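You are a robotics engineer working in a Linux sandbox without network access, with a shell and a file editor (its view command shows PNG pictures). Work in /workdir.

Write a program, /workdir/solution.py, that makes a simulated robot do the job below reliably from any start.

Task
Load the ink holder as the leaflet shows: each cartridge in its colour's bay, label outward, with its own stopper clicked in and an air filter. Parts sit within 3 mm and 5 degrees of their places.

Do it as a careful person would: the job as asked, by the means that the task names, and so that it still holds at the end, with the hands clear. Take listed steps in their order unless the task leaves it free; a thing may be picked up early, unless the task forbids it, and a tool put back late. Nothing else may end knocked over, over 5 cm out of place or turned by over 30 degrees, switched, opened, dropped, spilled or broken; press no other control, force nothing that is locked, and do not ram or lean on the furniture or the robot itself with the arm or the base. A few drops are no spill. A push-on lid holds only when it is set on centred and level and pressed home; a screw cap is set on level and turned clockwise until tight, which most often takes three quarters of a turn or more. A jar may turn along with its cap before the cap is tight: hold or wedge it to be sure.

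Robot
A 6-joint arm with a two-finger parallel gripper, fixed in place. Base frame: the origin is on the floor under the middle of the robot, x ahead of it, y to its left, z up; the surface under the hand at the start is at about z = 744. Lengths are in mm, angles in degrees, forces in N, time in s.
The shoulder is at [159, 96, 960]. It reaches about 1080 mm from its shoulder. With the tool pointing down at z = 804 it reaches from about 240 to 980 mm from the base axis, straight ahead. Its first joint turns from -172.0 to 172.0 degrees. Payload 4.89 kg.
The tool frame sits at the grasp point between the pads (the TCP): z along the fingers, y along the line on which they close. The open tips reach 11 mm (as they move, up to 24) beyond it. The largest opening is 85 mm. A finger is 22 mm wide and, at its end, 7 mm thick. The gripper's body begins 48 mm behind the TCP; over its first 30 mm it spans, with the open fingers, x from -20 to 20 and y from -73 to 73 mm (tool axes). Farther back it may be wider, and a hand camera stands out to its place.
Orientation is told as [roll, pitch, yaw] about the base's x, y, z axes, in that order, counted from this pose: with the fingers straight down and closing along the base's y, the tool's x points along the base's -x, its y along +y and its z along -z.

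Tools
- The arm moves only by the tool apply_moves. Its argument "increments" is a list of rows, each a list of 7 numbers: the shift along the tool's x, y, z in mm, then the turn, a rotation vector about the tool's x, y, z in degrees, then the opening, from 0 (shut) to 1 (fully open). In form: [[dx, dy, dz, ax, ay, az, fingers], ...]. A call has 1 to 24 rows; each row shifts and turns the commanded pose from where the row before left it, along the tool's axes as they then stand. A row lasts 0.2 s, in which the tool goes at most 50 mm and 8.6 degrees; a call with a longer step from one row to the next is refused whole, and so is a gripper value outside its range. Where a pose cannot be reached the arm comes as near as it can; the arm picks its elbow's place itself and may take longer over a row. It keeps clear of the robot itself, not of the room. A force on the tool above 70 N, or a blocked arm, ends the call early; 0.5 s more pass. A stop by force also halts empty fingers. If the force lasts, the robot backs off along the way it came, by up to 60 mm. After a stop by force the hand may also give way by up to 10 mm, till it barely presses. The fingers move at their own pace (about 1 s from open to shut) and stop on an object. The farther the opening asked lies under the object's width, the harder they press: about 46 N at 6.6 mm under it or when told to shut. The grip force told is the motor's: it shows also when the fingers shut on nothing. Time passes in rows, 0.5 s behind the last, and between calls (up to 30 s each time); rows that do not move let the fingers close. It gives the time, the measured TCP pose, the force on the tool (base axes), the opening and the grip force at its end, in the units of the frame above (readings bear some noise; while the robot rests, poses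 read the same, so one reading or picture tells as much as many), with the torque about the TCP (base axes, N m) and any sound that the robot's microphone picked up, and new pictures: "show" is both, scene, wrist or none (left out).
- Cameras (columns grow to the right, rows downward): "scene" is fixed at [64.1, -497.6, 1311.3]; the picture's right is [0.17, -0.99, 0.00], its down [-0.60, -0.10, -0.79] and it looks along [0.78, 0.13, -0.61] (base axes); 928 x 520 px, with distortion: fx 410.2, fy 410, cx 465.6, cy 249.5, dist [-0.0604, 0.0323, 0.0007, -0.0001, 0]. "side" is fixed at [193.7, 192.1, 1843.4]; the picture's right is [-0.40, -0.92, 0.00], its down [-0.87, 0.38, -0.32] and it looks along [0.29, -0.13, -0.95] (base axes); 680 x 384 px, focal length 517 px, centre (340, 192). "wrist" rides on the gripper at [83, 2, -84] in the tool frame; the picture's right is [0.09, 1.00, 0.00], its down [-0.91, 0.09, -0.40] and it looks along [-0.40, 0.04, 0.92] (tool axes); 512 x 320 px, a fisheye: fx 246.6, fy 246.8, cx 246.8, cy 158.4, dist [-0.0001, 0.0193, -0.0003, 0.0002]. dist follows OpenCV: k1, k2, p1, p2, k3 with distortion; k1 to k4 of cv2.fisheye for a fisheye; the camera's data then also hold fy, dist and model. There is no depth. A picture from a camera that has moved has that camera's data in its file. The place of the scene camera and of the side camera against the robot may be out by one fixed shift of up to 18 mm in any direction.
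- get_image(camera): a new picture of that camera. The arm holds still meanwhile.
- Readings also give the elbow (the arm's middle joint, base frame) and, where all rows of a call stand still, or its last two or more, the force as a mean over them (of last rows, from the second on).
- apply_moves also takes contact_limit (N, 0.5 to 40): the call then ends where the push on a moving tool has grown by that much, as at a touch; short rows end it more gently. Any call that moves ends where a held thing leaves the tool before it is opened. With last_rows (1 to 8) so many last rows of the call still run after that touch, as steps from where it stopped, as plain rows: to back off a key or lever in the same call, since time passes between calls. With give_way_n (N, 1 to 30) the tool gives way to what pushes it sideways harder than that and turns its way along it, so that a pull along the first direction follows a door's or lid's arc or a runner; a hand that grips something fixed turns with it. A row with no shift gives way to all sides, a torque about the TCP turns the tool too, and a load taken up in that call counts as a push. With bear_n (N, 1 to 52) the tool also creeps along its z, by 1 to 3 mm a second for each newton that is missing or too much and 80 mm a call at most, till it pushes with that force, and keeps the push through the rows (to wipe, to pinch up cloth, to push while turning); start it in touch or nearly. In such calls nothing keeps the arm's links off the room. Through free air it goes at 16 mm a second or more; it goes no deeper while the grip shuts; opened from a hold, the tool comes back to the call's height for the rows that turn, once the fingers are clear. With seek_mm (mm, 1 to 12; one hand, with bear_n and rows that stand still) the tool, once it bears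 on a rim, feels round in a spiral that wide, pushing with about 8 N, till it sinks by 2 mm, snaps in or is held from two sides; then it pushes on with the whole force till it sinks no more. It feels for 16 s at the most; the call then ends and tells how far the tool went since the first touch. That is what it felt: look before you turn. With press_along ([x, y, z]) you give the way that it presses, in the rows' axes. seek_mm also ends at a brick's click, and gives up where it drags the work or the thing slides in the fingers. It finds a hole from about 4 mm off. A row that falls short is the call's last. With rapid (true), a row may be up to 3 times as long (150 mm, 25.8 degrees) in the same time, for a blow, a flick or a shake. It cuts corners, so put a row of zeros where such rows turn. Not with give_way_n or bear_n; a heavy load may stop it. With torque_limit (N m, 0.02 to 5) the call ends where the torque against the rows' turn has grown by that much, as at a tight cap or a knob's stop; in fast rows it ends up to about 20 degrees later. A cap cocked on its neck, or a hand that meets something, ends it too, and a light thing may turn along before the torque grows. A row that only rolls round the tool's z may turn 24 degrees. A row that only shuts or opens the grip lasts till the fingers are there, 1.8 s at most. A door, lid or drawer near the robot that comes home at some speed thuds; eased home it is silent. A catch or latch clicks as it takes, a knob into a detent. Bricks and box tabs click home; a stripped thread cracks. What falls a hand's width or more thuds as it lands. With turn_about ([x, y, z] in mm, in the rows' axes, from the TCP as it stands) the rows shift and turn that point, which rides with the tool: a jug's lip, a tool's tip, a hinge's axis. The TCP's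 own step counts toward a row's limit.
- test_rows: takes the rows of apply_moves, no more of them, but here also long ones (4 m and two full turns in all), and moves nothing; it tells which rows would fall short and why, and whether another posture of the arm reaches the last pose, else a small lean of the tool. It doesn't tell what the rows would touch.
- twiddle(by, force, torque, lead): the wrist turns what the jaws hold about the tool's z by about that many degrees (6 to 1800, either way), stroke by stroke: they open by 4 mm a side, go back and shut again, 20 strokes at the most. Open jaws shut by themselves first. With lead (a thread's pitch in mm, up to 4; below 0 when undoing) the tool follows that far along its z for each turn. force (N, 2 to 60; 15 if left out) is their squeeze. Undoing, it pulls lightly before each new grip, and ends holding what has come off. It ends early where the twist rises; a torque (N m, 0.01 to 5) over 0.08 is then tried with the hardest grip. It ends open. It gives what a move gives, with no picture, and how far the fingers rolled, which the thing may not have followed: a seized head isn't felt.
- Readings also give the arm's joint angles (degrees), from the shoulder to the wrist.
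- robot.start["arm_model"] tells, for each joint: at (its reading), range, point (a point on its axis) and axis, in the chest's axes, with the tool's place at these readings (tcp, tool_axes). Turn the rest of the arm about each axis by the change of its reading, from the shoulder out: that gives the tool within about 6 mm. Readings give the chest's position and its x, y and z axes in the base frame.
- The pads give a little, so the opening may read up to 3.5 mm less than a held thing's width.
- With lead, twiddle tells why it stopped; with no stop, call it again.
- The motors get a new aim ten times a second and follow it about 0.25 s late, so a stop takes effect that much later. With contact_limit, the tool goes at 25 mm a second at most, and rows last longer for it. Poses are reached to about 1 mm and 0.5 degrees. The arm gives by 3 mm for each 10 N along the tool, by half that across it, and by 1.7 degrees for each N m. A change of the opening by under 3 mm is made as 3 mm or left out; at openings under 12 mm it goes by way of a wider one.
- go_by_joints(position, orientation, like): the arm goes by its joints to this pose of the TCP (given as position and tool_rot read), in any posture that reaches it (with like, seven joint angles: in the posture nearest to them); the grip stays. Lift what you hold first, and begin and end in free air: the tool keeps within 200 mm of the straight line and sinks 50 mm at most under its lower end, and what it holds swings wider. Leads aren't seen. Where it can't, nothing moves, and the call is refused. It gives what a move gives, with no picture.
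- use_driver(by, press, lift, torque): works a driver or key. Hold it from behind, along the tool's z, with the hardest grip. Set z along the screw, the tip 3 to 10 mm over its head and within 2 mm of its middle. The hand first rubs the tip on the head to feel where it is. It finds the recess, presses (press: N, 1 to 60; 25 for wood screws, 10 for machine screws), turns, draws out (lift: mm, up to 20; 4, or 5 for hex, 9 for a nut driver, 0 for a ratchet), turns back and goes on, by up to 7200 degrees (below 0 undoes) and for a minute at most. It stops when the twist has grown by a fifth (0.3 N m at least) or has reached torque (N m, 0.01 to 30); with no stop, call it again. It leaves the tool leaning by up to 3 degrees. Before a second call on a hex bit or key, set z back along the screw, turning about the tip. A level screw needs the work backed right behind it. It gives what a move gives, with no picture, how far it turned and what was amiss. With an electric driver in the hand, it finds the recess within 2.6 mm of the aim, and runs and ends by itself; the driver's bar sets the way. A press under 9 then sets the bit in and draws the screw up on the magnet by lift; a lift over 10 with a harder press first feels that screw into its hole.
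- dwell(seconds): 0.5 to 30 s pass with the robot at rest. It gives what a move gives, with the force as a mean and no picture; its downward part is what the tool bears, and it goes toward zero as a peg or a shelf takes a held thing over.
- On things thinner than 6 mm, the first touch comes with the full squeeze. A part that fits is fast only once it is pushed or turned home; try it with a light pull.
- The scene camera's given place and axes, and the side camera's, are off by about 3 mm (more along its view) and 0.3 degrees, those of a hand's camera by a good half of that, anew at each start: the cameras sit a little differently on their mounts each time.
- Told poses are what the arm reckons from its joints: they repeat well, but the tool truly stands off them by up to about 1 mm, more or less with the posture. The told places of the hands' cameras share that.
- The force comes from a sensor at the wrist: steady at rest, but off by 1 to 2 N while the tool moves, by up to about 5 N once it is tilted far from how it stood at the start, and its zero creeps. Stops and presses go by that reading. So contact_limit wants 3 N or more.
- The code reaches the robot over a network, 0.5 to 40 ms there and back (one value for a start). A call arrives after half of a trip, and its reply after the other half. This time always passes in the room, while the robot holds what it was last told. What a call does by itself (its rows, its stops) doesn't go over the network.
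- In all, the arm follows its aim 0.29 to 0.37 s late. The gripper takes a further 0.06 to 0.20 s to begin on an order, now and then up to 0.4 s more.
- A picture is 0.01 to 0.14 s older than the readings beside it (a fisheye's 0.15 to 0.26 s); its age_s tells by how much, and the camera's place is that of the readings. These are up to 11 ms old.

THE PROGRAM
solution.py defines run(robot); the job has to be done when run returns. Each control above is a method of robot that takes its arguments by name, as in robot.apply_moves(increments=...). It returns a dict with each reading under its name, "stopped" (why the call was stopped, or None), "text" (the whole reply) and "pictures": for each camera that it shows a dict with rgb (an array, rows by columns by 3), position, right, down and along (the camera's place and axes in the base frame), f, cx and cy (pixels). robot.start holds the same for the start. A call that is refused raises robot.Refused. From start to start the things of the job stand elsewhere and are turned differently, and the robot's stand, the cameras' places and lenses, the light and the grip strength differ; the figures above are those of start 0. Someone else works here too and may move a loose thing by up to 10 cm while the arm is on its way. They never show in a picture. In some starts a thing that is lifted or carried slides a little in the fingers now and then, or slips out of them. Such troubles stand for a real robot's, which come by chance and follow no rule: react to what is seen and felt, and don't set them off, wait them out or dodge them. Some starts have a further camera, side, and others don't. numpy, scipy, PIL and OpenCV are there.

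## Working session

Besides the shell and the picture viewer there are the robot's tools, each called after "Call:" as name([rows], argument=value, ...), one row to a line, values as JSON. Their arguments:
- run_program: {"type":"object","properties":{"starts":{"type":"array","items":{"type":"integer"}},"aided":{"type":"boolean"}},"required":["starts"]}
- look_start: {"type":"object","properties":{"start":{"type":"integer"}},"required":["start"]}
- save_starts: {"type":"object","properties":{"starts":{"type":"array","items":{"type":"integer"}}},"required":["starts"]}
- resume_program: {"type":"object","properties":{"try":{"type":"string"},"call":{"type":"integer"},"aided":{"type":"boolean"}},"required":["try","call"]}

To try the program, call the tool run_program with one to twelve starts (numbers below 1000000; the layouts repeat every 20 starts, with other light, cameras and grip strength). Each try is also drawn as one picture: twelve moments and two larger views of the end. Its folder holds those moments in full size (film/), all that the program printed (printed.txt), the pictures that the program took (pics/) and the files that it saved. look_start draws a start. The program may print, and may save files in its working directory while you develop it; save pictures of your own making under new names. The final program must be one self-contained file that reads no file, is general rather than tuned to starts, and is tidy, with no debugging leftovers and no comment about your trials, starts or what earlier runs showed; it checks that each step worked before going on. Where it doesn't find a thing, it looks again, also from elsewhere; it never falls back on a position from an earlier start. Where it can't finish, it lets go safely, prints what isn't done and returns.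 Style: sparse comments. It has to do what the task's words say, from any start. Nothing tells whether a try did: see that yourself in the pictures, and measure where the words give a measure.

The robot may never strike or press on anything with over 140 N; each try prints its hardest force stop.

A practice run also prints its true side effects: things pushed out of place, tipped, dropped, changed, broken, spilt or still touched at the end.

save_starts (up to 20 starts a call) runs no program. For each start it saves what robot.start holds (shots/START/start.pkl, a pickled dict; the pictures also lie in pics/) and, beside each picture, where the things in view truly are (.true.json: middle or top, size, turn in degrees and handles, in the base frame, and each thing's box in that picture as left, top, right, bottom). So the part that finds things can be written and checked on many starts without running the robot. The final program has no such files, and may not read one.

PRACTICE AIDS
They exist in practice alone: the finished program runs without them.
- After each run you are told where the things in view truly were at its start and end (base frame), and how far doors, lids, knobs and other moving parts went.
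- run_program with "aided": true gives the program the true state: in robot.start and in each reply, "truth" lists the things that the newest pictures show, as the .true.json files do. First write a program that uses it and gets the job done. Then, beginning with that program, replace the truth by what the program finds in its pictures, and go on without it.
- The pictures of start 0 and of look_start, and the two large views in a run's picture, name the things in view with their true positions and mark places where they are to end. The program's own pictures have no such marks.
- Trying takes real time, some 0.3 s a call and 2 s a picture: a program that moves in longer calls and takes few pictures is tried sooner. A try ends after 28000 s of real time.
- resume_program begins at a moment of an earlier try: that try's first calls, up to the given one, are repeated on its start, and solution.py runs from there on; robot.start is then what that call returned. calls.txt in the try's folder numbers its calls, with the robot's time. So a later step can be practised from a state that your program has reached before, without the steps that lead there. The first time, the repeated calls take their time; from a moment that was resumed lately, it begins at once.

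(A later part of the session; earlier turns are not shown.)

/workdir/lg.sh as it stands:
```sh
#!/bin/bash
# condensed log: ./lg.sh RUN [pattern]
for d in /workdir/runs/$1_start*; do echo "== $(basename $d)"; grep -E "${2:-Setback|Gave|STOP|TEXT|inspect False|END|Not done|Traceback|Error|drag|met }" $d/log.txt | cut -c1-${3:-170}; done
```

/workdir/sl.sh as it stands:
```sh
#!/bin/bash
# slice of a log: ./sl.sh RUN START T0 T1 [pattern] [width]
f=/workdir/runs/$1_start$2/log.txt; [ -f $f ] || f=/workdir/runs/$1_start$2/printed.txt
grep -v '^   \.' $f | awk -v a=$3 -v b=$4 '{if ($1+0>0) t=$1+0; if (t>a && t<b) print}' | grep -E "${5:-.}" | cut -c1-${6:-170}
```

```bash
cd /workdir && ./lg.sh 023 | cut -c1-150 | grep -v "did not close on it" | head -120
```

```text
== 023_start236
 250 STOP stopped in row 3: the held thing left the tool [ -34.2 -196.2   25.4] [0.0, 6.0, -48.7]
 280 Setback: there is no room to grip a stopper.
1140 STOP stopped in row 2: it sank and bears again, or is held from two sides [  20.5 -117.9  132.8] [-0.1, 0.1, -1.5]
1221 inspect False stopper black [-145.7   14.9    7.5] tilt 90 head -42 [-6.  0. -1.] black [-63.3  -5.1   0.1] 91
1255 inspect False stopper black [  -9.4 -115.3   19.5] tilt 90 head -175 [-7. -0. -1.]
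1784 END calls 874 pics 138 real 1604 cpu 115
== 023_start240
 160 met 3.85 [ 133.7 -132.3   29.5] (array([ 1.4, -5.6,  0. ]), 13.897260078385257) [ 0.5 -0.1  0.6] stopped in row 6: the force on the tool changed 
 160 Setback: the fingers met something.
 197 STOP stopped in row 9: the held thing left the tool [158.  -52.1 128.4] [-0.1, -18.0, -6.4]
 197 Setback: it slipped out of the fingers.
 736 STOP stopped in row 2: it sank and bears again, or is held from two sides [  4.   23.  101.6] [-0.6, 1.0, 176.4]
 784 STOP stopped in row 12: the held thing left the tool [120.9 147.4 133.9] [0.2, -0.1, -45.2]
 784 Setback: it slipped out of the fingers.
2090 END calls 926 pics 229 real 1862 cpu 348
2090 Not done: cartridge for yellow, orange, grey; filter for black, cyan, magenta, yellow, orange, grey; stopper for black, cyan, magenta, yellow, or
== 023_start241
 194 Setback: there is no room to grip a stopper.
 926 inspect False filter None [-198.2  -64.2   18. ] tilt 0 head -180  air [-32.2 -29.9  -6.8] 91
1795 END calls 835 pics 133 real 1620 cpu 101
== 023_start242
 715 STOP stopped in row 2: it sank and bears again, or is held from two sides [ 21.4  70.  135.9] [-0.1, 0.0, -2.0]
 963 STOP stopped in row 2: it sank and bears again, or is held from two sides [  7.  -67.5 125.3] [2.0, 73.1, 179.6]
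1201 STOP stopped in row 2: it sank and bears again, or is held from two sides [-27.5  71.1 124.3] [0.1, -73.4, -2.1]
1339 STOP stopped in row 2: it sank and bears again, or is held from two sides [-26.7 -22.8 124.6] [0.0, 73.1, 178.1]
1460 Setback: it has slid in the fingers.
1518 STOP stopped in row 2: it sank and bears again, or is held from two sides [ -26.7 -117.1  124.6] [-0.2, 73.1, 177.8]
1544 END calls 727 pics 104 real 1378 cpu 49
== 023_start247
 854 STOP stopped in row 8: the held thing left the tool [-147.6  -86.1   70.5] [-6.5, -18.2, 13.0]
 854 Setback: it slipped out of the fingers.
1456 STOP stopped in row 21: the held thing left the tool [-89.4  45.2  79.8] [-42.3, 25.4, 83.9]
1456 Setback: it slipped out of the fingers.
1647 STOP stopped in row 2: it sank and bears again, or is held from two sides [-27.6 -70.4 124.4] [0.3, -73.2, 3.1]
1974 END calls 911 pics 153 real 1841 cpu 161
== 023_start248
1243 STOP stopped in row 2: it sank and bears again, or is held from two sides [-27.1 -23.6 126.4] [0.3, 72.8, -175.8]
1387 STOP stopped in row 2: it sank and bears again, or is held from two sides [ -26.1 -118.5  124.3] [1.8, -73.9, 2.7]
1413 END calls 697 pics 99 real 1319 cpu 48
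== 023_start250
 875 inspect False filter None [-154.3 -106.1   18. ] tilt 0 head 0  air [-55.1  43.4  -0.8] 0
1593 END calls 777 pics 128 real 1453 cpu 95
== 023_start251
 362 Setback: there is no room to grip a stopper.
 508 STOP stopped in row 3: the held thing left the tool [   5.5 -117.6   65.9] [-0.1, 0.1, 83.2]
1811 END calls 891 pics 112 real 1665 cpu 61
== 023_start252
 249 Setback: there is no room to grip a stopper.
1566 END calls 736 pics 106 real 1389 cpu 54
== 023_start253
1696 END calls 830 pics 107 real 1483 cpu 53
== 023_start255
 852 Setback: the cartridge did not reach its bay's floor.
1862 END calls 897 pics 114 real 1543 cpu 56
== 023_start256
 291 Setback: there is no room to grip a stopper.
1726 END calls 833 pics 111 real 1452 cpu 56
```

View /workdir/runs/023_start240/film/07_999s.png

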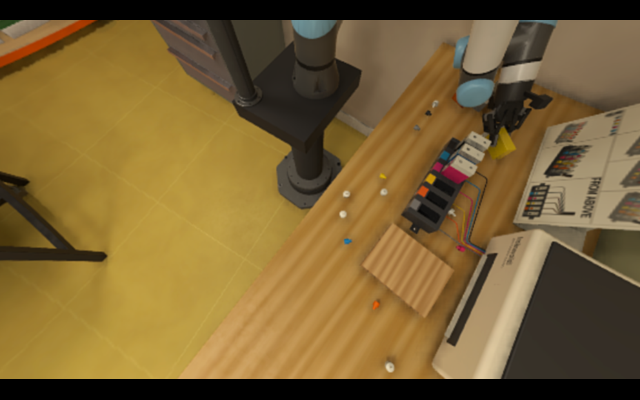

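```bash
cd /workdir && ./sl.sh 023 255 100 1000 . 150 | grep -v "grip 0\|feel 3\|DONE" | head -60; echo; ./sl.sh 023 236 200 420 . 150 | head -30
```

```text
 109 board [  -4.1 -285.1   21.5] -0.02 0.97 leaflet [206. 214.   4.]
 109 fits f73 f71 f69 f68 f67 s67 s66 s65 s58 f56 s54 s36 s35 f32 s31 s31 s31 s31 s31 s30
 109 search [('c', 'orange', -117, -32, 95, 0), ('c', 'cyan', 119, 235, 95, 0), ('c', 'yellow', -126, 191, 95, 0), ('c', 'magenta', -199, -5, 95, 0), 
 142 inspect True stopper cyan [-59.2  79.1   7.5] tilt 90 head -148 [-4. -9. -3.] cyan [-0.5 -0.4  0.4] 91
 162 take stopper cyan sq False lean -81 hold 4.0 [-2.8  0.  19.2] -> [-3.3  0.6 19.2] left -1.2 open 33.0 w 18.4 52.5
 170 put down [-123.8   78.3   26.8] left -0.3 18.4
 186 inspect True stopper yellow [ -15.5 -202.3    7.5] tilt 90 head -83 [-3.  1. 11.] yellow [ 0.1 -0.6  0.4] 91
 202 take stopper yellow sq True lean 90 hold 3.8 [-4.   0.  17.2] -> [-4.1 -0.1 17.2] left -1.4 open 29.0 w 14.8 52.4
 211 put down [-149.4 -275.    25.5] left 0.2 14.8
 237 inspect True filter None [67.2 -9.1 10.5] tilt 129 head -116  air [ 0.1  0.7 -0.2] 129
 259 take filter None sq False lean -152 hold 4.0 [ 0.  -1.9 13.7] -> [ 0.1 -2.3 13.7] left -1.5 open 40.0 w 18.4 43.4
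 273 put down [-143.9  100.7   25. ] left 0.1 18.4
 291 inspect True stopper grey [  92.  -373.     7.5] tilt 90 head 173 [-3. -0. -1.]
 308 take stopper grey sq False lean -90 hold 4.0 [11.  -0.  17.2] -> [11.1 -0.3 17.1] left -1.3 open 29.0 w 14.8 52.3
 324 put down [-107.4 -175.1   25.5] left 0.5 14.8
 350 bays [0.1 0.1 0.1 0.2 0.1 0.2]
 360 inspect True cartridge black [-139.6  323.    95. ] tilt 0 head 145  black [-0.2 -0.1  0.4] 0
 376 take cartridge black sq True lean 0 hold 3.7 [ 0.   0.  -6.1] -> [-0.  -0.2 -6.2] left -0.0 open 42.0 w 28.1 51.4
 392   seat left -0.3 [ 0.1 -1.   4.5]
 402 inspect True cartridge black [  5.5 117.7 107. ] tilt 0 head -0  black [0.4 0.2 0.4] 0
 409 inspect True cartridge cyan [118.6 235.2  95. ] tilt 0 head 67  cyan [0.4 0.  0.4] 0
 424 take cartridge cyan sq True lean 0 hold 3.7 [ 0.   0.  -6.1] -> [-0.3 -0.1 -6.5] left -0.3 open 42.0 w 28.1 51.6
 440   seat left -0.4 [ 0.7 -0.3  4.3]
 449 inspect True cartridge cyan [  5.2  70.9 107. ] tilt 0 head -0  cyan [ 0.6 -0.2  0.4] 0
 457 inspect True cartridge magenta [-199.    -5.5   95. ] tilt 0 head -64  magenta [0.1 0.6 0.4] 0
 471 take cartridge magenta sq True lean 0 hold 3.7 [ 0.   0.  -6.1] -> [ 0.6 -0.2 -5.5] left 0.7 open 42.0 w 28.1 52.4
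 486   seat left -0.4 [-0.1 -0.2  4.3]
 496 inspect True cartridge magenta [  5.5  23.8 107. ] tilt 0 head -1  magenta [ 0.  -0.3  0.4] 0
 503 inspect True cartridge yellow [-126.4  191.3   95. ] tilt 0 head -16  yellow [0.1 0.2 0.4] 0
 516 take cartridge yellow sq True lean 0 hold 3.7 [ 0.  -0.  -6.1] -> [-0.   0.5 -6.4] left -0.2 open 42.0 w 28.1 51.4
 532   seat left 14.2 [0.2 0.3 0.5]
 544 put down [-145.4  200.2   89.2] left 0.2 28.1
 570   fish moments 52.23 -171.05
 575 fish left 12.4 [-1.  -0.2 -0.2] 0.0
 621   fish moments 44.66 4.39
 626 fish left 12.3 [ 0.2  0.6 -0. ] 0.0
 644   rake -1 18 left 8.8 [7.9 0.1 8.1] [-0.8  0.3  2.2]
 676   fish moments 143.94 38.28
 680 fish left 12.2 [0.3 0.3 0.6] 0.0
 727   fish moments 94.9 -15.15
 731 fish left 12.3 [-0.1  0.9  0.5] 0.0
 749   rake -1 18 left 7.9 [8.3 0.2 7.4] [-1.6  0.6  2.7]
 782   fish moments 38.68 -119.22
 787 fish left 7.2 [-0.1  0.5  0. ] 11.5
 810 put down [-145.8  300.    25.9] left 8.8 11.5
 824 inspect True stopper black [-148.4  300.2    7.5] tilt 90 head 180 [-8.  0.  0.] black [-0.7  0.1  0.4] 91
 850 fish left -0.6 [0.4 0.8 0.7] 0.0
 852 Setback: the cartridge did not reach its bay's floor.
 865 inspect True cartridge yellow [-145.2  200.1   95.1] tilt 0 head -0  yellow [ 0.2 -0.   0.3] 0
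 879 take cartridge yellow sq True lean 0 hold 3.7 [-0.  -0.  -6.1] -> [ 0.3  0.1 -6.2] left -0.0 open 42.0 w 28.1 51.8
 896   seat left -0.3 [-0.6  0.8  4.5]
 906 inspect True cartridge yellow [  5.5 -23.4 107. ] tilt 0 head -0  yellow [0.7 0.9 0.4] 0
 913 inspect True cartridge orange [-117.3  -31.8   95. ] tilt 0 head 104  orange [0.8 0.4 0.4] 0
 928 take cartridge orange sq True lean 0 hold 3.7 [-0.   0.  -6.1] -> [ 0.1  0.5 -6.1] left 0.1 open 42.0 w 28.1 51.8
 943   seat left -0.7 [-2.5  0.4  5. ]
 957 inspect True cartridge orange [  6.3 -70.8 107. ] tilt 0 head -0  orange [0.7 0.1 0.4] 0
 967 inspect True cartridge grey [ 92.6 345.4  95. ] tilt 0 head 125  grey [0.6 0.1 0.4] 0
 981 take cartridge grey sq True lean 0 hold 3.7 [-0.   0.  -6.1] -> [-0.4 -0.6 -5.9] left 0.3 open 42.0 w 28.1 51.6

 213 take stopper cyan sq False lean -81 hold 4.0 [ 0.8  4.  18.6] -> [ 0.7  3.8 18.6] left -1.2 open 34.0 w 20.0 75.7
 223 put down [-114.5 -102.2   26.7] left -0.3 20.0
 238 inspect True stopper orange [ -36.  -193.9    7.5] tilt 90 head 132 [-3.  7.  6.]
 250 STOP stopped in row 3: the held thing left the tool [ -34.2 -196.2   25.4] [0.0, 6.0, -48.7]
 252 take stopper orange sq True lean -96 hold 4.4 [ 1.   0.  18.4] -> [ 1.   0.1 18.4] left -0.6 open 23.0 w 14.8 65.0
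 262 put down [-150.5 -200.    26.5] left 0.3 14.8
 280 inspect True stopper None [  -9.4 -115.3   19.5] tilt 90 head -175 [-7. -0. -1.]
 280 Setback: there is no room to grip a stopper.
 304 bays [0.1 0.1 0.1 0.1 0.1 0.8]
 323   fish moments -21.9 -73.61
 328 fish left 12.7 [-0.4  1.3  0.9] 0.0
 344   rake -1 0 left 9.4 [9.  0.7 7.7] [-0.7  0.7  0. ]
 373 fish left 0.1 [-0.7  1.4  0.9] 20.0
 384 put down [-110.8  -50.    25.9] left -0.3 20.0
 396 inspect True stopper grey [-108.9  -47.2    7.5] tilt 90 head 88 [-3. -0. -1.]
 416 fish left 0.7 [-1.   0.6  0.6] 0.0
```

```bash
cd /workdir && ./lg.sh 023 "bays|fish|rake" 90 | paste - - | cut -c1-190
```

```text
== 023_start236	 304 bays [0.1 0.1 0.1 0.1 0.1 0.8]
 323   fish moments -21.9 -73.61	 328 fish left 12.7 [-0.4  1.3  0.9] 0.0
 344   rake -1 0 left 9.4 [9.  0.7 7.7] [-0.7  0.7  0. ]	 373 fish left 0.1 [-0.7  1.4  0.9] 20.0
 416 fish left 0.7 [-1.   0.6  0.6] 0.0	== 023_start240
 376 bays [0.1 0.6 0.1 0.1 0.1 0.1]	 391   fish moments -57.37 24.35
 394 fish left 29.1 [ 0.3 -0.1 -0.1] 0.0	 426   fish moments 9.35 70.49
 429 fish left 29.1 [ 0.4 -0.1 -0. ] 0.0	 444   rake 1 18 left 27.9 [-8.5  0.2 26.2] [0.7 0.2 2.1]
 471   fish moments 171.55 78.59	 476 fish left 17.8 [ 0.4  0.1 -0.3] 0.0
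 494   rake -1 0 left 1.1 [9.  0.2 1.1] [-0.3  0.2 -0.3]	 523   fish moments 16.2 55.49
 528 fish left 8.9 [ 0.4  0.2 -0.6] 10.8	 575 fish left 0.2 [0.3 0.2 0.2] 0.0
== 023_start241	 331 bays [0.1 0.1 0.1 0.1 0.1 0.5]
 351   fish moments -52.63 -91.41	 356 fish left 8.0 [-0.1  0.6  2.6] 11.5
 414 fish left -0.5 [-0.3  0.2 -0. ] 0.0	== 023_start242
 282 bays [0.1 0.1 0.1 0.1 0.1 0.2]	== 023_start247
 441 bays [0.1 0.1 0.1 0.1 0.1 0.1]	== 023_start248
 253 bays [0.1 0.1 0.1 0.  0.1 0.1]	== 023_start250
 342 bays [0.1 0.1 0.  0.  0.1 0.1]	== 023_start251
 432 bays [0.2 0.1 0.1 0.1 0.1 0.6]	 452   fish moments -45.62 93.91
 456 fish left 12.6 [ 0.5  0.8 -0.7] 0.0	 474   rake 1 0 left 5.1 [-8.6  0.7  6.3] [2.6 2.4 4.9]
 502   fish moments -12.97 79.94	 507 fish left 7.8 [0.4 1.3 6.3] 0.0
 524   rake 1 18 left -0.3 [-7.6  0.5 -0.2] [0.5 0.4 0.7]	 554 fish left 0.4 [ 0.2  0.4 -0.6] 14.7
 612 fish left 0.3 [ 0.4  0.5 -0.7] 0.0	== 023_start252
 289 bays [0.1 0.1 0.1 0.1 0.7 0.1]	 309 fish left 0.5 [ 0.  -0.1  0.8] 20.5
 363 fish left -0.1 [-0.  -0.2  0.7] 0.0	== 023_start253
 275 bays [0.1 0.1 0.1 0.1 0.8 0.1]	 290   fish moments -25.2 -62.49
 293 fish left 29.8 [-0.2 -0.3 -1. ] 0.0	 311   rake -1 0 left 0.5 [ 8.5 -0.   0.9] [-0.2 -1.1 -1.2]
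 334   fish moments -109.11 -34.53	 338 fish left 29.4 [-0.6 -0.4 -0.7] 0.0
 356   rake 1 18 left -0.4 [-8.   0.5 -0. ] [-0.6  0.3 -0.1]	 384   fish moments 12.74 -53.17
 393 fish left 10.9 [-0.5 -0.5 -0.3] 11.0	 455 fish left -0.1 [-1.4 -0.1  0. ] 0.0
== 023_start255	 350 bays [0.1 0.1 0.1 0.2 0.1 0.2]
 570   fish moments 52.23 -171.05	 575 fish left 12.4 [-1.  -0.2 -0.2] 0.0
 621   fish moments 44.66 4.39	 626 fish left 12.3 [ 0.2  0.6 -0. ] 0.0
 644   rake -1 18 left 8.8 [7.9 0.1 8.1] [-0.8  0.3  2.2]	 676   fish moments 143.94 38.28
 680 fish left 12.2 [0.3 0.3 0.6] 0.0	 727   fish moments 94.9 -15.15
 731 fish left 12.3 [-0.1  0.9  0.5] 0.0	 749   rake -1 18 left 7.9 [8.3 0.2 7.4] [-1.6  0.6  2.7]
 782   fish moments 38.68 -119.22	 787 fish left 7.2 [-0.1  0.5  0. ] 11.5
 850 fish left -0.6 [0.4 0.8 0.7] 0.0	== 023_start256
 317 bays [0.1 0.1 0.1 0.1 0.1 0.8]	 337   fish moments 68.2 58.42
 342 fish left 12.8 [ 0.5  0.2 -0. ] 0.0	 359   rake -1 0 left 11.8 [ 8.8 -0.  10.5] [-1.1 -0.   1.4]
 387   fish moments 92.21 42.22	 392 fish left 12.1 [ 0.2 -0.7 -0.2] 0.0
 410   rake -1 18 left 7.6 [ 8.3 -0.2  7.7] [-1.8 -0.6  3.6]	 438   fish moments 91.32 69.98
 443 fish left 12.5 [ 0.4 -0.1 -0.5] 0.0	 461   rake -1 0 left 9.8 [ 8.6 -0.4  8.9] [ 0.1 -0.5 -0.8]
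 491 fish left -0.5 [-0.3  0.1 -0.5] 19.9	 545 fish left 0.2 [ 0.2 -0.1 -0.2] 0.0
```

```bash
cd /workdir && cat src/c_edges.py src/d_holder.py src/e_cartridge.py src/f_small.py
```

```text
def outline(corners, spacing=3.0, closed=True, trim=1.5):
    """Points along a polygon's sides, each with a second one a little further on."""
    corners = np.asarray(corners, float)
    pairs = []
    for a, b in zip(corners, np.roll(corners, -1, 0) if closed else corners[1:]):
        along = np.linspace(trim, length(b - a) - trim, max(2, int(length(b - a) / spacing)))
        points = a + along[:, None] * unit(b - a)
        pairs.append(np.stack([points, points + 0.2 * unit(b - a)], 1))
    return np.concatenate(pairs)


def rectangle(middle, size):
    return np.asarray(middle) + np.array([[-1, -1, 0], [1, -1, 0], [1, 1, 0], [-1, 1, 0]]) * np.r_[size[:2], 0] / 2


def circle(middle, radius, count=20):
    angles = np.linspace(0, 2 * np.pi, count, endpoint=False)[:, None] + [0, 0.03]
    return np.asarray(middle) + radius * np.stack([np.cos(angles), np.sin(angles), 0 * angles], -1)


def find_edges(view, pairs, reach, brighter=0, weakest=4.0):
    """Looks across projected model edges for the picture's edge.

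    brighter is 1 where the side to the edge's left is the lighter one, -1 for the other, 0 for either.
    Gives the pixels found, the edges' normals and which of them count.
    """
    pixels = view.project(pairs)
    start, along = pixels[:, 0], unit(pixels[:, 1] - pixels[:, 0])
    normal = along[:, ::-1] * [1, -1]
    steps = np.arange(-reach - 1, reach + 1.01, 0.5)
    line = start[:, None] + steps[:, None] * normal[:, None]
    profile = sum(sample(view.rgb, line + side * along[:, None]) for side in (-1, 0, 1)) / 3
    slope = ndimage.gaussian_filter1d(profile, 1.2, axis=1, order=1, mode="nearest") * 2
    strength = length(slope) / np.sqrt(3) * (np.reshape(brighter, (-1, 1)) * slope.sum(-1) >= 0)
    favoured = strength * np.exp(-0.5 * (steps / reach) ** 2)
    peaks = (strength[:, 1:-1] >= strength[:, :-2]) & (strength[:, 1:-1] >= strength[:, 2:])
    best = (favoured[:, 1:-1] * peaks).argmax(1) + 1
    rows = np.arange(len(best))
    before, top, after = (strength[rows, best + k] for k in (-1, 0, 1))
    offset = steps[best] + np.clip(0.25 * (before - after) / (before + after - 2 * top - 1e-6), -0.25, 0.25)
    good = peaks[rows, best - 1] & (top > weakest) & view.inside(start)
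    return start + offset[:, None] * normal, normal, good


def edge_errors(view, points, found):
    pixels, normal, good = found
    return ((view.project(points) - pixels) * normal).sum(-1)[good]


def robust_fit(errors, start, scale, spread=None, rounds=3):
    """Gauss-Newton steps that discount errors beyond scale; spread ties the values to zero."""
    x = np.array(start, float)
    tie = np.zeros(len(x)) if spread is None else 1 / np.square(spread)
    for _ in range(rounds):
        e = errors(x)
        J = np.stack([(errors(x + d) - e) / 0.01 for d in 0.01 * np.eye(len(x))], 1)
        weighted = J.T / (1 + (e / scale) ** 2)
        x -= np.linalg.solve(weighted @ J + np.diag(tie + 0.01), weighted @ e + tie * x)
    return x


def plan_view(view, image, frame, xs, ys):
    """The picture as it falls on the frame's x-y plane, and where it is known."""
    pixels = view.project(frame(lattice(xs, ys, [0]).reshape(len(xs), len(ys), 3)))
    return sample(image, pixels), view.shows(pixels)


def spot_holder(view, top):
    """The best match for the holder's top on a level plane: (score, pose of the holder)."""
    def relief(image):
        image = np.log(image + 0.03)
        return cv2.GaussianBlur(image, (0, 0), 1) - 0.7 * cv2.GaussianBlur(image, (0, 0), 7)

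    x, y = np.arange(-60, 61, 3.0)[:, None], np.arange(-162, 163, 3.0)[None]
    aside = np.abs(y[..., None] - BAY_Y).min(-1)
    pattern = np.full((x.size, y.size), 0.8, np.float32)
    pattern[(abs(x) < HOLDER[0] / 2) & (abs(y) < HOLDER[1] / 2)] = 0.3
    pattern[(abs(x - BAY_X) < BAY[0] / 2) & (aside < BAY[1] / 2)] = 0.1
    pattern[(abs(x - TAB_X) < TAB[0] / 2) & (aside < TAB[1] / 2)] = 0.7
    xs, ys = np.arange(-360, 360, 3.0), np.arange(-510, 510, 3.0)
    matches = []
    for yaw in range(-45, 46, 2):
        frame = Pose(view.on_plane(view.centre, top), turn("z", yaw))
        image, _ = plan_view(view, view.rgb.max(-1) / 255, frame, xs, ys)
        score = cv2.matchTemplate(relief(image), relief(pattern), cv2.TM_CCOEFF_NORMED)
        i, j = np.unravel_index(score.argmax(), score.shape)
        middle = frame([xs[i + x.size // 2], ys[j + y.size // 2], -HOLDER[2]])
        matches.append((score[i, j], Pose(middle, frame.R)))
    return max(matches, key=lambda match: match[0])


def pad_edges(opening):
    inner, outer, tip = opening / 2 + 0.25, opening / 2 + 6.6, tip_reach(opening)
    one = outline([[11, outer, tip - 7], [11, outer, tip], [11, inner, tip], [-11, inner, tip],
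                   [-11, inner, tip - 25]], 2.0, closed=False)
    return np.concatenate([one, one * [1, -1, 1]])


def fit_holder(views, holder, mount):
    """Refines the holder's pose together with the camera's seat on the hand; also gives the share of edges met."""
    rims = np.concatenate([outline(rectangle([BAY_X, y, HOLDER[2]], BAY), 6) for y in BAY_Y])
    tabs = np.concatenate([outline(rectangle([TAB_X, y, HOLDER[2] + 0.45], TAB), 6, closed=False) for y in BAY_Y])
    edges, brighter = np.concatenate([rims, tabs]), np.r_[-np.ones(len(rims)), np.ones(len(tabs))]
    pads = pad_edges(views[0].opening)

    def adopt(x):
        seat = Pose(mount.p + x[4:7], from_rotvec(x[7:]) @ mount.R)
        for view in views:
            view.pose = view.tool @ seat
        return holder @ Pose(x[:3], from_rotvec(x[3] * UP)), seat

    def errors(x):
        points = adopt(x)[0](edges[:, 0])
        return np.concatenate([edge_errors(view, points, found) for view, found in zip(views, on_holder)]
                              + [edge_errors(view, view.tool(pads[:, 0]), found) for view, found in zip(views, on_pads)])

    x = np.zeros(10)
    for reach in (14, 10, 6, 4, 2, 2):
        placed = adopt(x)[0](edges)
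        on_holder = [find_edges(view, placed, reach, brighter, 2.5) for view in views]
        on_holder = [(pixels, normal, good & views[0].shows(pixels)) for pixels, normal, good in on_holder]
        on_pads = [find_edges(view, view.tool(pads), reach, 0, 8) for view in views] if reach < 5 else []
        x = robust_fit(errors, x, reach / 5, np.r_[[99] * 4, np.repeat([5, 0.15], 3) * (1 if reach < 8 else 0.001)])
    return *adopt(x), np.sum(np.abs(errors(x)) < 0.7) / (len(views) * (len(edges) + len(pads)))


def consensus(layers, known, share=0.5, fewest=2):
    """The value that this share of the views stay under, among those that know the place."""
    count = np.sum(known, 0)
    ordered = np.sort(np.where(known, layers, np.inf), 0)
    rank = (share * np.maximum(count - 1, 0)).astype(int)
    return np.where(count >= fewest, np.take_along_axis(ordered, rank[None], 0)[0], 0)


def peaks(score, xs, ys, apart, lowest):
    window = int(2 * apart / (xs[1] - xs[0])) | 1
    i, j = np.nonzero((score == ndimage.maximum_filter(score, window)) & (score > lowest))
    order = np.argsort(-score[i, j])
    return np.stack([xs[i], ys[j]], 1)[order], score[i, j][order]


def hidden(eye, points, boxes):
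    return np.any([box.entry(eye, points) < 1 for box in boxes] + [np.zeros(np.shape(points)[:-1], bool)], 0)


def overlooked(view, xs, ys, z, boxes=(), slope=1.0):
    """The places of a level plane that a view looks down on steeply, with no box in between."""
    places = lattice(xs[::2], ys[::2], [z]).reshape(len(xs[::2]), -1, 3)
    seen = length((places - view.pose.p)[..., :2]) < slope * (view.pose.p[2] - z)
    seen[seen] = ~hidden(view.pose.p, places[seen], boxes)
    return seen.repeat(2, 0).repeat(2, 1)[:len(xs), :len(ys)]


def nearest_views(views, place, radius, count, boxes=()):
    showing = [view for view in views if view.shows(view.project(circle(place, radius, 6)[:, 0])).all()
               and not hidden(view.pose.p, place + 4 * UP, boxes)]
    return sorted(showing, key=lambda view: length(view.pose.p - place))[:count]


def port_edges():
    return np.concatenate([circle([PORT_X[kind], 0, 0], PORT_RADIUS[kind], 16) for kind in PORT_X])


def top_edges():
    ports, rim = port_edges(), outline(rectangle(0, CARTRIDGE), 4, trim=3)
    return np.r_[ports, rim], np.r_[-np.ones(len(ports)), np.zeros(len(rim))]


LEVEL = (9, 9, 0.01, 0.01, 0.01, 9)


def fit_edges(views, pose, edges, brighter, reaches, spread):
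    """Moves a pose till its edges meet the pictures'; spread bounds shifts and turns. Also gives the share met."""
    def moved(x):
        return pose @ Pose(x[:3], from_rotvec(x[3:]))

    def errors(x):
        points = moved(x)(edges[:, 0])
        return np.concatenate([edge_errors(view, points, one) for view, one in zip(views, found)])

    x = np.zeros(6)
    for reach in reaches:
        shown = [view.shows(view.project(moved(x)(edges[:, 0]))) for view in views]
        found = [find_edges(view, moved(x)(edges), reach, brighter, 3.0) for view in views]
        found = [(pixels, normal, good & mask) for (pixels, normal, good), mask in zip(found, shown)]
        x = robust_fit(errors, x, reach / 4, spread)
    return moved(x), np.sum(np.abs(errors(x)) < 0.8) / max(np.sum(shown), len(edges) / 2)


def fit_top(views, pose):
    """Fits a cartridge's level top; the wider of its two ports is at the label's end."""
    edges, brighter = top_edges()
    pose, _ = fit_edges(views, pose, edges, brighter, (4, 2), LEVEL)
    darkness = np.zeros(2)
    for view in views:
        rings = view.project(pose([[circle([x, 0, 0], r)[:, 0] for r in (2.3, 4.0, 7.0)] for x in PORT_X.values()]))
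        if view.shows(rings).all():
            inner, rim, outer = sample(view.rgb, rings).mean((2, 3)).T
            darkness += (outer - rim) / max(np.mean(outer - inner), 10)
    if darkness[0] < darkness[1]:
        pose = pose @ Pose(R=turn("z", 180))
    return fit_edges(views, pose, edges, brighter, (2, 2), LEVEL)


def find_tops(views, low, high, z=CARTRIDGE[2]):
    """The poses of upright cartridges between two corners, found by their pairs of ports."""
    xs, ys = np.arange(low[0], high[0], 1.5), np.arange(low[1], high[1], 1.5)
    ring = np.hypot(*np.mgrid[-6:7, -6:7])
    layers, known = [], []
    for view in views:
        image, shown = plan_view(view, view.rgb.min(-1), Pose(z * UP), xs, ys)
        around = cv2.erode(image, np.uint8((ring > 5) & (ring < 6.3)))
        layers.append((around - cv2.GaussianBlur(image, (0, 0), 1)) / (around + 20))
        known.append(shown & overlooked(view, xs, ys, z))
    ports, _ = peaks(consensus(layers, known, 0.4, min(2, len(views))), xs, ys, 8, 0.1)
    tops = []
    for a, b in itertools.combinations(ports[:60], 2):
        if abs(length(b - a) - 2 * PORT_X["filter"]) < 3:
            guess = Pose([*(a + b) / 2, z], turn("z", heading(b - a)))
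            near = nearest_views(views, guess.p, 0, 4)
            tops += [fit_top(near, guess)] if near else []
    kept = []
    for pose, share in sorted(tops, key=lambda top: -top[1]):
        if share > 0.55 and all(length(pose.p - other.p) > 26 for other in kept):
            kept.append(pose)
    return kept


def tones(rgb):
    """Lightness and two hues on a log scale, so that exposure and shade change only the first."""
    r, g, b = np.moveaxis(np.log(rgb + 8.0), -1, 0)
    return np.stack([(r + g + b) / 6, r - g, g - b], -1)


def tone_at(view, points):
    return np.median(tones(sample(view.rgb, view.project(points))), 0)


def colour_gaps(tone):
    """How unlike each of the six colours a tone is, given against white."""
    tone = np.clip(tone, [-0.7, -0.6, -0.5], [0.2, 1.0, 1.1])
    return length((tone[..., None, :] - np.array(list(TONES.values()))) * [2.0, 1.5, 1.0])


def body_tone(views, pose, boxes):
    """A cartridge's colour against its white cap, from the sides that are seen most squarely."""
    seen = []
    for view, (x, y) in itertools.product(views, [(1, 0), (0, 1), (0, -1)]):
        out = np.array([x, y, 0]) * (CARTRIDGE / 2 + 0.1)
        row = out + np.outer(np.linspace(-0.3, 0.3, 5), np.array([y, x, 0]) * CARTRIDGE)
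        cap, body = pose(row - 7 * UP), pose(np.concatenate([row - z * UP for z in (24, 34, 44)]))
        both = np.r_[cap, body]
        if view.shows(view.project(both)).all() and not hidden(view.pose.p, both, boxes).any():
            seen.append((unit(pose.local(view.pose.p) - out) @ unit(out), tone_at(view, body) - tone_at(view, cap)))
    best = sorted(seen, key=lambda side: -side[0])[:3]
    return np.median([tone for _, tone in best], 0) if best else None


def cartridge_frame(spacing):
    """A cartridge's edges and the seam under its cap."""
    rings = [outline(rectangle(-z * UP, CARTRIDGE), spacing, trim=4) for z in (0, CAP, CARTRIDGE[2])]
    posts = [outline([corner, corner - CARTRIDGE * UP], spacing, False, 4) for corner in rectangle(0, CARTRIDGE)]
    return np.concatenate(rings + posts)


def cartridge_edges(eye):
    """The edges that face an eye given in the cartridge's frame, and which of their sides is brighter."""
    edges = cartridge_frame(4)
    outward = np.trunc((edges[:, 0] / CARTRIDGE + UP / 2) * 2.001)
    edges = edges[np.any((eye - edges[:, 0]) * outward > 0, -1)]
    ports = port_edges()[:None if eye[2] > 0 else 0]
    return np.r_[ports, edges], np.r_[-np.ones(len(ports)), np.zeros(len(edges))]


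def blob_map(views, xs, ys, z, boxes):
    """How much a round patch at this height stands out from its surroundings in most views."""
    step = xs[1] - xs[0]
    layers, known = [], []
    for view in views:
        i, j = (np.flatnonzero(abs(axis - view.pose.p[k]) < view.pose.p[2]) for k, axis in enumerate((xs, ys)))
        if min(len(i), len(j)) < 10:
            continue
        image, shown = plan_view(view, tones(view.rgb), Pose(z * UP), xs[i], ys[j])
        image = cv2.GaussianBlur(image, (0, 0), 1.5 / step)
        middle = cv2.GaussianBlur(image, (0, 0), 2.5 / step)
        inner, outer = (np.sort([length(np.roll(image, shift, (0, 1)) - middle)
                                 for shift in np.round(circle(0, r / step, 8)[:, 0, :2]).astype(int)], 0) for r in (4.5, 14))
        layers.append(np.zeros((len(xs), len(ys)), np.float32))
        known.append(np.zeros((len(xs), len(ys)), bool))
        layers[-1][np.ix_(i, j)] = outer[:4].mean(0) - inner.mean(0)
        known[-1][np.ix_(i, j)] = shown & overlooked(view, xs[i], ys[j], z, boxes, 0.85)
    return consensus(layers, known, 0.6, min(2, len(layers)))


class Shape:
    """A round part. Its origin is the middle of its head, and its stem points along -z."""

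    def __init__(self, radius, height, stem, others=()):
        self.radius, self.half = radius, height / 2
        self.pieces = [np.array(piece, float) for piece in ([(-self.half, radius), (self.half, radius)], stem, *others)]
        self.rings = np.concatenate(self.pieces)
        self.tip = -self.rings[:, 0].min()
        self.stem, self.top = self.tip - self.half, self.rings[:, 0].max()
        self.outlines = np.array([self.outline(angle) for angle in np.radians(np.arange(0, 181, 2))])

    def outline(self, angle, count=48):
        """Points and normals, as complex numbers, of the contour seen at this angle to the axis."""
        image = np.zeros((500, 500), np.uint8)
        for piece in self.pieces:
            x, y, z = np.concatenate([circle(z * UP, r, 48)[:, 0] for z, r in piece]).T
            along, depth = z * np.sin(angle) - x * np.cos(angle), z * np.cos(angle) + x * np.sin(angle)
            pixels = np.stack([along, y], 1) / (1 + depth[:, None] / 165) * 10 + 250
            cv2.fillConvexPoly(image, cv2.convexHull(np.round(pixels).astype(np.int32)), 1)
        contour = (cv2.findContours(image, cv2.RETR_EXTERNAL, cv2.CHAIN_APPROX_NONE)[0][0][:, 0] - 250) @ [0.1, 0.1j]
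        run = np.cumsum(abs(contour - np.roll(contour, 1)))
        chosen = np.searchsorted(run, np.arange(count) * run[-1] / count)
        normal = 1j * (np.roll(contour, -6) - np.roll(contour, 6))
        return contour[chosen], (normal / abs(normal))[chosen]

    def depth(self, axis):
        """How far the part reaches below its origin with its z along this axis."""
        rise = np.asarray(axis)[..., 2:]
        return (self.rings[:, 1] * np.sqrt(np.abs(1 - rise ** 2)) - self.rings[:, 0] * rise).max(-1)


SHAPES = {
    "stopper": Shape(7.5, 12.0, [(-6, 4.0), (-11, 3.9), (-13, 2.7), (-14, 0.8)]),
    "filter": Shape(9.5, 10.0, [(-5, 3.25), (-18, 3.25)], [[(5, 2.75), (13, 2.75)]]),
}


class Patch:
    """The piece of a picture round a point, in millimetres across the line of sight."""
    SCALE, HALF = 2.0, 90

    def __init__(self, view, point, boxes=()):
        self.range = length(point - view.pose.p)
        along = unit(point - view.pose.p)
        right = unit(np.cross(view.pose.R[:, 1], along))
        self.frame = Pose(view.pose.p, np.stack([right, np.cross(along, right), along], 1))
        steps = np.arange(-self.HALF, self.HALF + 1) / self.SCALE
        grid = np.stack([*np.meshgrid(steps, steps), np.full((len(steps),) * 2, self.range)], -1)
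        self.rgb = sample(view.rgb, view.project(self.frame(grid)))
        self.tones = cv2.GaussianBlur(tones(self.rgb), (0, 0), 1.0)
        in_sight = ndimage.binary_erosion(~hidden(view.pose.p, self.frame(grid * (1 - 9 / self.range)), boxes), iterations=2)
        self.sharp = np.float32(np.dstack([edge_field(self.tones) * in_sight[..., None], in_sight]))
        self.soft = cv2.GaussianBlur(self.sharp, (0, 0), 2.0)

    def pixels(self, places):
        return np.stack([places.real, places.imag], -1) * self.SCALE + self.HALF

    def contour(self, shape, middles, axes):
        q, a = self.frame.local(middles), axes @ self.frame.R
        slant = (a * unit(q)).sum(-1)
        nearest = np.round(np.degrees(np.arccos(np.clip(slant, -1, 1))) / 2).astype(int)
        points, normals = shape.outlines[nearest].swapaxes(0, 1)
        spin = np.exp(1j * np.angle((a - slant[:, None] * unit(q)) @ [1, 1j, 0]))[:, None]
        zoom = self.range / q[:, 2:]
        return (q @ [1, 1j, 0])[:, None] * zoom, spin * points * zoom, spin * normals

    def match(self, shape, middles, axes, rough):
        """How well each pose's contour runs along edges, and how much of it is in sight."""
        middle, points, normals = self.contour(shape, middles, axes)
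        field = sample(self.soft if rough else self.sharp, self.pixels(middle + points))
        doubled = normals ** 2
        return (field[..., 0] * doubled.real + field[..., 1] * doubled.imag).mean(1), field[..., 2].mean(1)


def edge_field(image):
    """The picture's edges as vectors at twice their normals' angles, about one long where they are distinct."""
    down, across = np.gradient(image, axis=(0, 1))
    squared = (across + 1j * down) ** 2 @ [2.0, 1.0, 1.0]
    strength = np.sqrt(abs(squared)) + 1e-9
    field = squared / strength / (ndimage.maximum_filter(strength, 5) + 0.012)
    return np.float32(np.dstack([field.real, field.imag]))


def climb(score, places, turns, scale=1.0):
    """Improves guesses, as places and unit vectors, by ever finer random steps. Gives the best (score, place, turn)."""
    random = np.random.default_rng(0)
    for keep, shift, swing in ((400, 3, 0.05), (80, 1.5, 0.12), (30, 0.8, 0.1), (10, 0.5, 0.06), (4, 0.25, 0.03), (2, 0.1, 0.015)):
        places, turns = places[:keep], turns[:keep]
        for _ in range(3):
            noise = random.normal(size=(len(places) * 24, 3 + turns.shape[1]))
            noise[::24] = 0
            tried = places.repeat(24, 0) + scale * shift * noise[:, :3], unit(turns.repeat(24, 0) + swing / scale * noise[:, 3:])
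            scores = score(*tried, shift > 1)
            best = scores.reshape(-1, 24).argmax(1) + 24 * np.arange(len(places))
            best = best[np.argsort(-scores[best])]
            places, turns = tried[0][best], tried[1][best]
    return scores[best[0]], places[0], turns[0]


def fit_part(patches, shape, middles, axes, penalty):
    def score(middles, axes, rough):
        met, seen = np.mean([patch.match(shape, middles, axes, rough) for patch in patches], 0)
        return met / np.maximum(0.75 * seen + 0.25, 0.6) - penalty(middles, axes)
    return climb(score, middles, axes)


def fit_resting(views, place, floor, boxes):
    """The stopper or filter that best explains a place on a level floor: (score, kind, middle, axis)."""
    patches = [Patch(view, place, boxes) for view in views]
    walls = [box for box in boxes if box.distance(place) < 25 and box.top > floor + 8]
    angles = [*lattice([62, 90, 122], np.arange(0, 360, 20)), *[(0, 0), (180, 0)] * 3]
    guesses = Rotation.from_euler("yz", angles, degrees=True).apply(UP)

    def resting(axes):
        in_port = (floor > SEATED_Z - 2) & (abs(axes[..., 2]) > 0.95)
        return floor + np.where(in_port, shape.half, shape.depth(axes))

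    def misplaced(middles, axes):
        gap = middles[:, 2] - resting(axes)
        sunk = sum(np.maximum(5 - wall.distance(middles), 0) + np.maximum(-wall.distance(middles - shape.tip * axes), 0)
                   for wall in walls)
        return 0.003 * abs(gap) + 0.03 * (np.maximum(abs(gap - 1) - 2, 0) + sunk)

    fits = []
    for kind, shape in SHAPES.items():
        middles = np.c_[np.tile(place[:2], (len(guesses), 1)), resting(guesses)]
        score, middle, axis = fit_part(patches, shape, middles, guesses, misplaced)
        axis = unit(axis * ([0, 0, 1] if abs(axis[2]) > 0.98 else [1, 1, 0] if abs(axis[2]) < 0.14 else 1))
        if middle[2] < resting(axis) + 1:
            middle[2] = resting(axis)
        fits.append((score, kind, middle, axis))
    return max(fits, key=first)


def spot_parts(views, boxes):
    """Places on the bench and on what stands on it where a small part may lie, the likeliest first."""
    spots = []
    for z, low, high in ((8, *BENCH), (19, *BENCH), (30, (-262, -560), (200, -100)),
                         (54, (-60, -160), (60, 160)), (115, (-40, -150), (50, 150))):
        xs, ys = np.arange(low[0], high[0], 2.0), np.arange(low[1], high[1], 2.0)
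        places, scores = peaks(blob_map(views, xs, ys, z, [box for box in boxes if box.top > z + 8]), xs, ys, 8, 0.06)
        places = np.c_[places, np.full(len(places), z)]
        free = np.min([box.distance(places) for box in boxes], 0) > 2
        resting = z - floor_under(places, boxes) < 22
        spots += zip(scores[free & resting], places[free & resting])
    kept = []
    for _, place in sorted(spots, key=lambda spot: -spot[0]):
        if all(length((place - other) * [1, 1, 0.5]) > 14 for other in kept):
            kept.append(place)
    return kept


def bay_oddness(views):
    """How much each bay's floor, seen from straight above, differs from the others'."""
    floors = []
    for view, y in zip(views, BAY_Y):
        image, _ = plan_view(view, view.rgb.mean(-1), Pose([BAY_X, y, 20]), np.arange(-26, 26.5), np.arange(-12, 12.5))
        image = np.log(cv2.GaussianBlur(image, (0, 0), 1.5) + 2)
        floors.append(image - cv2.GaussianBlur(image, (0, 0), 4))
    return np.percentile(np.abs(floors - np.median(floors, 0)), 97, axis=(1, 2))
```

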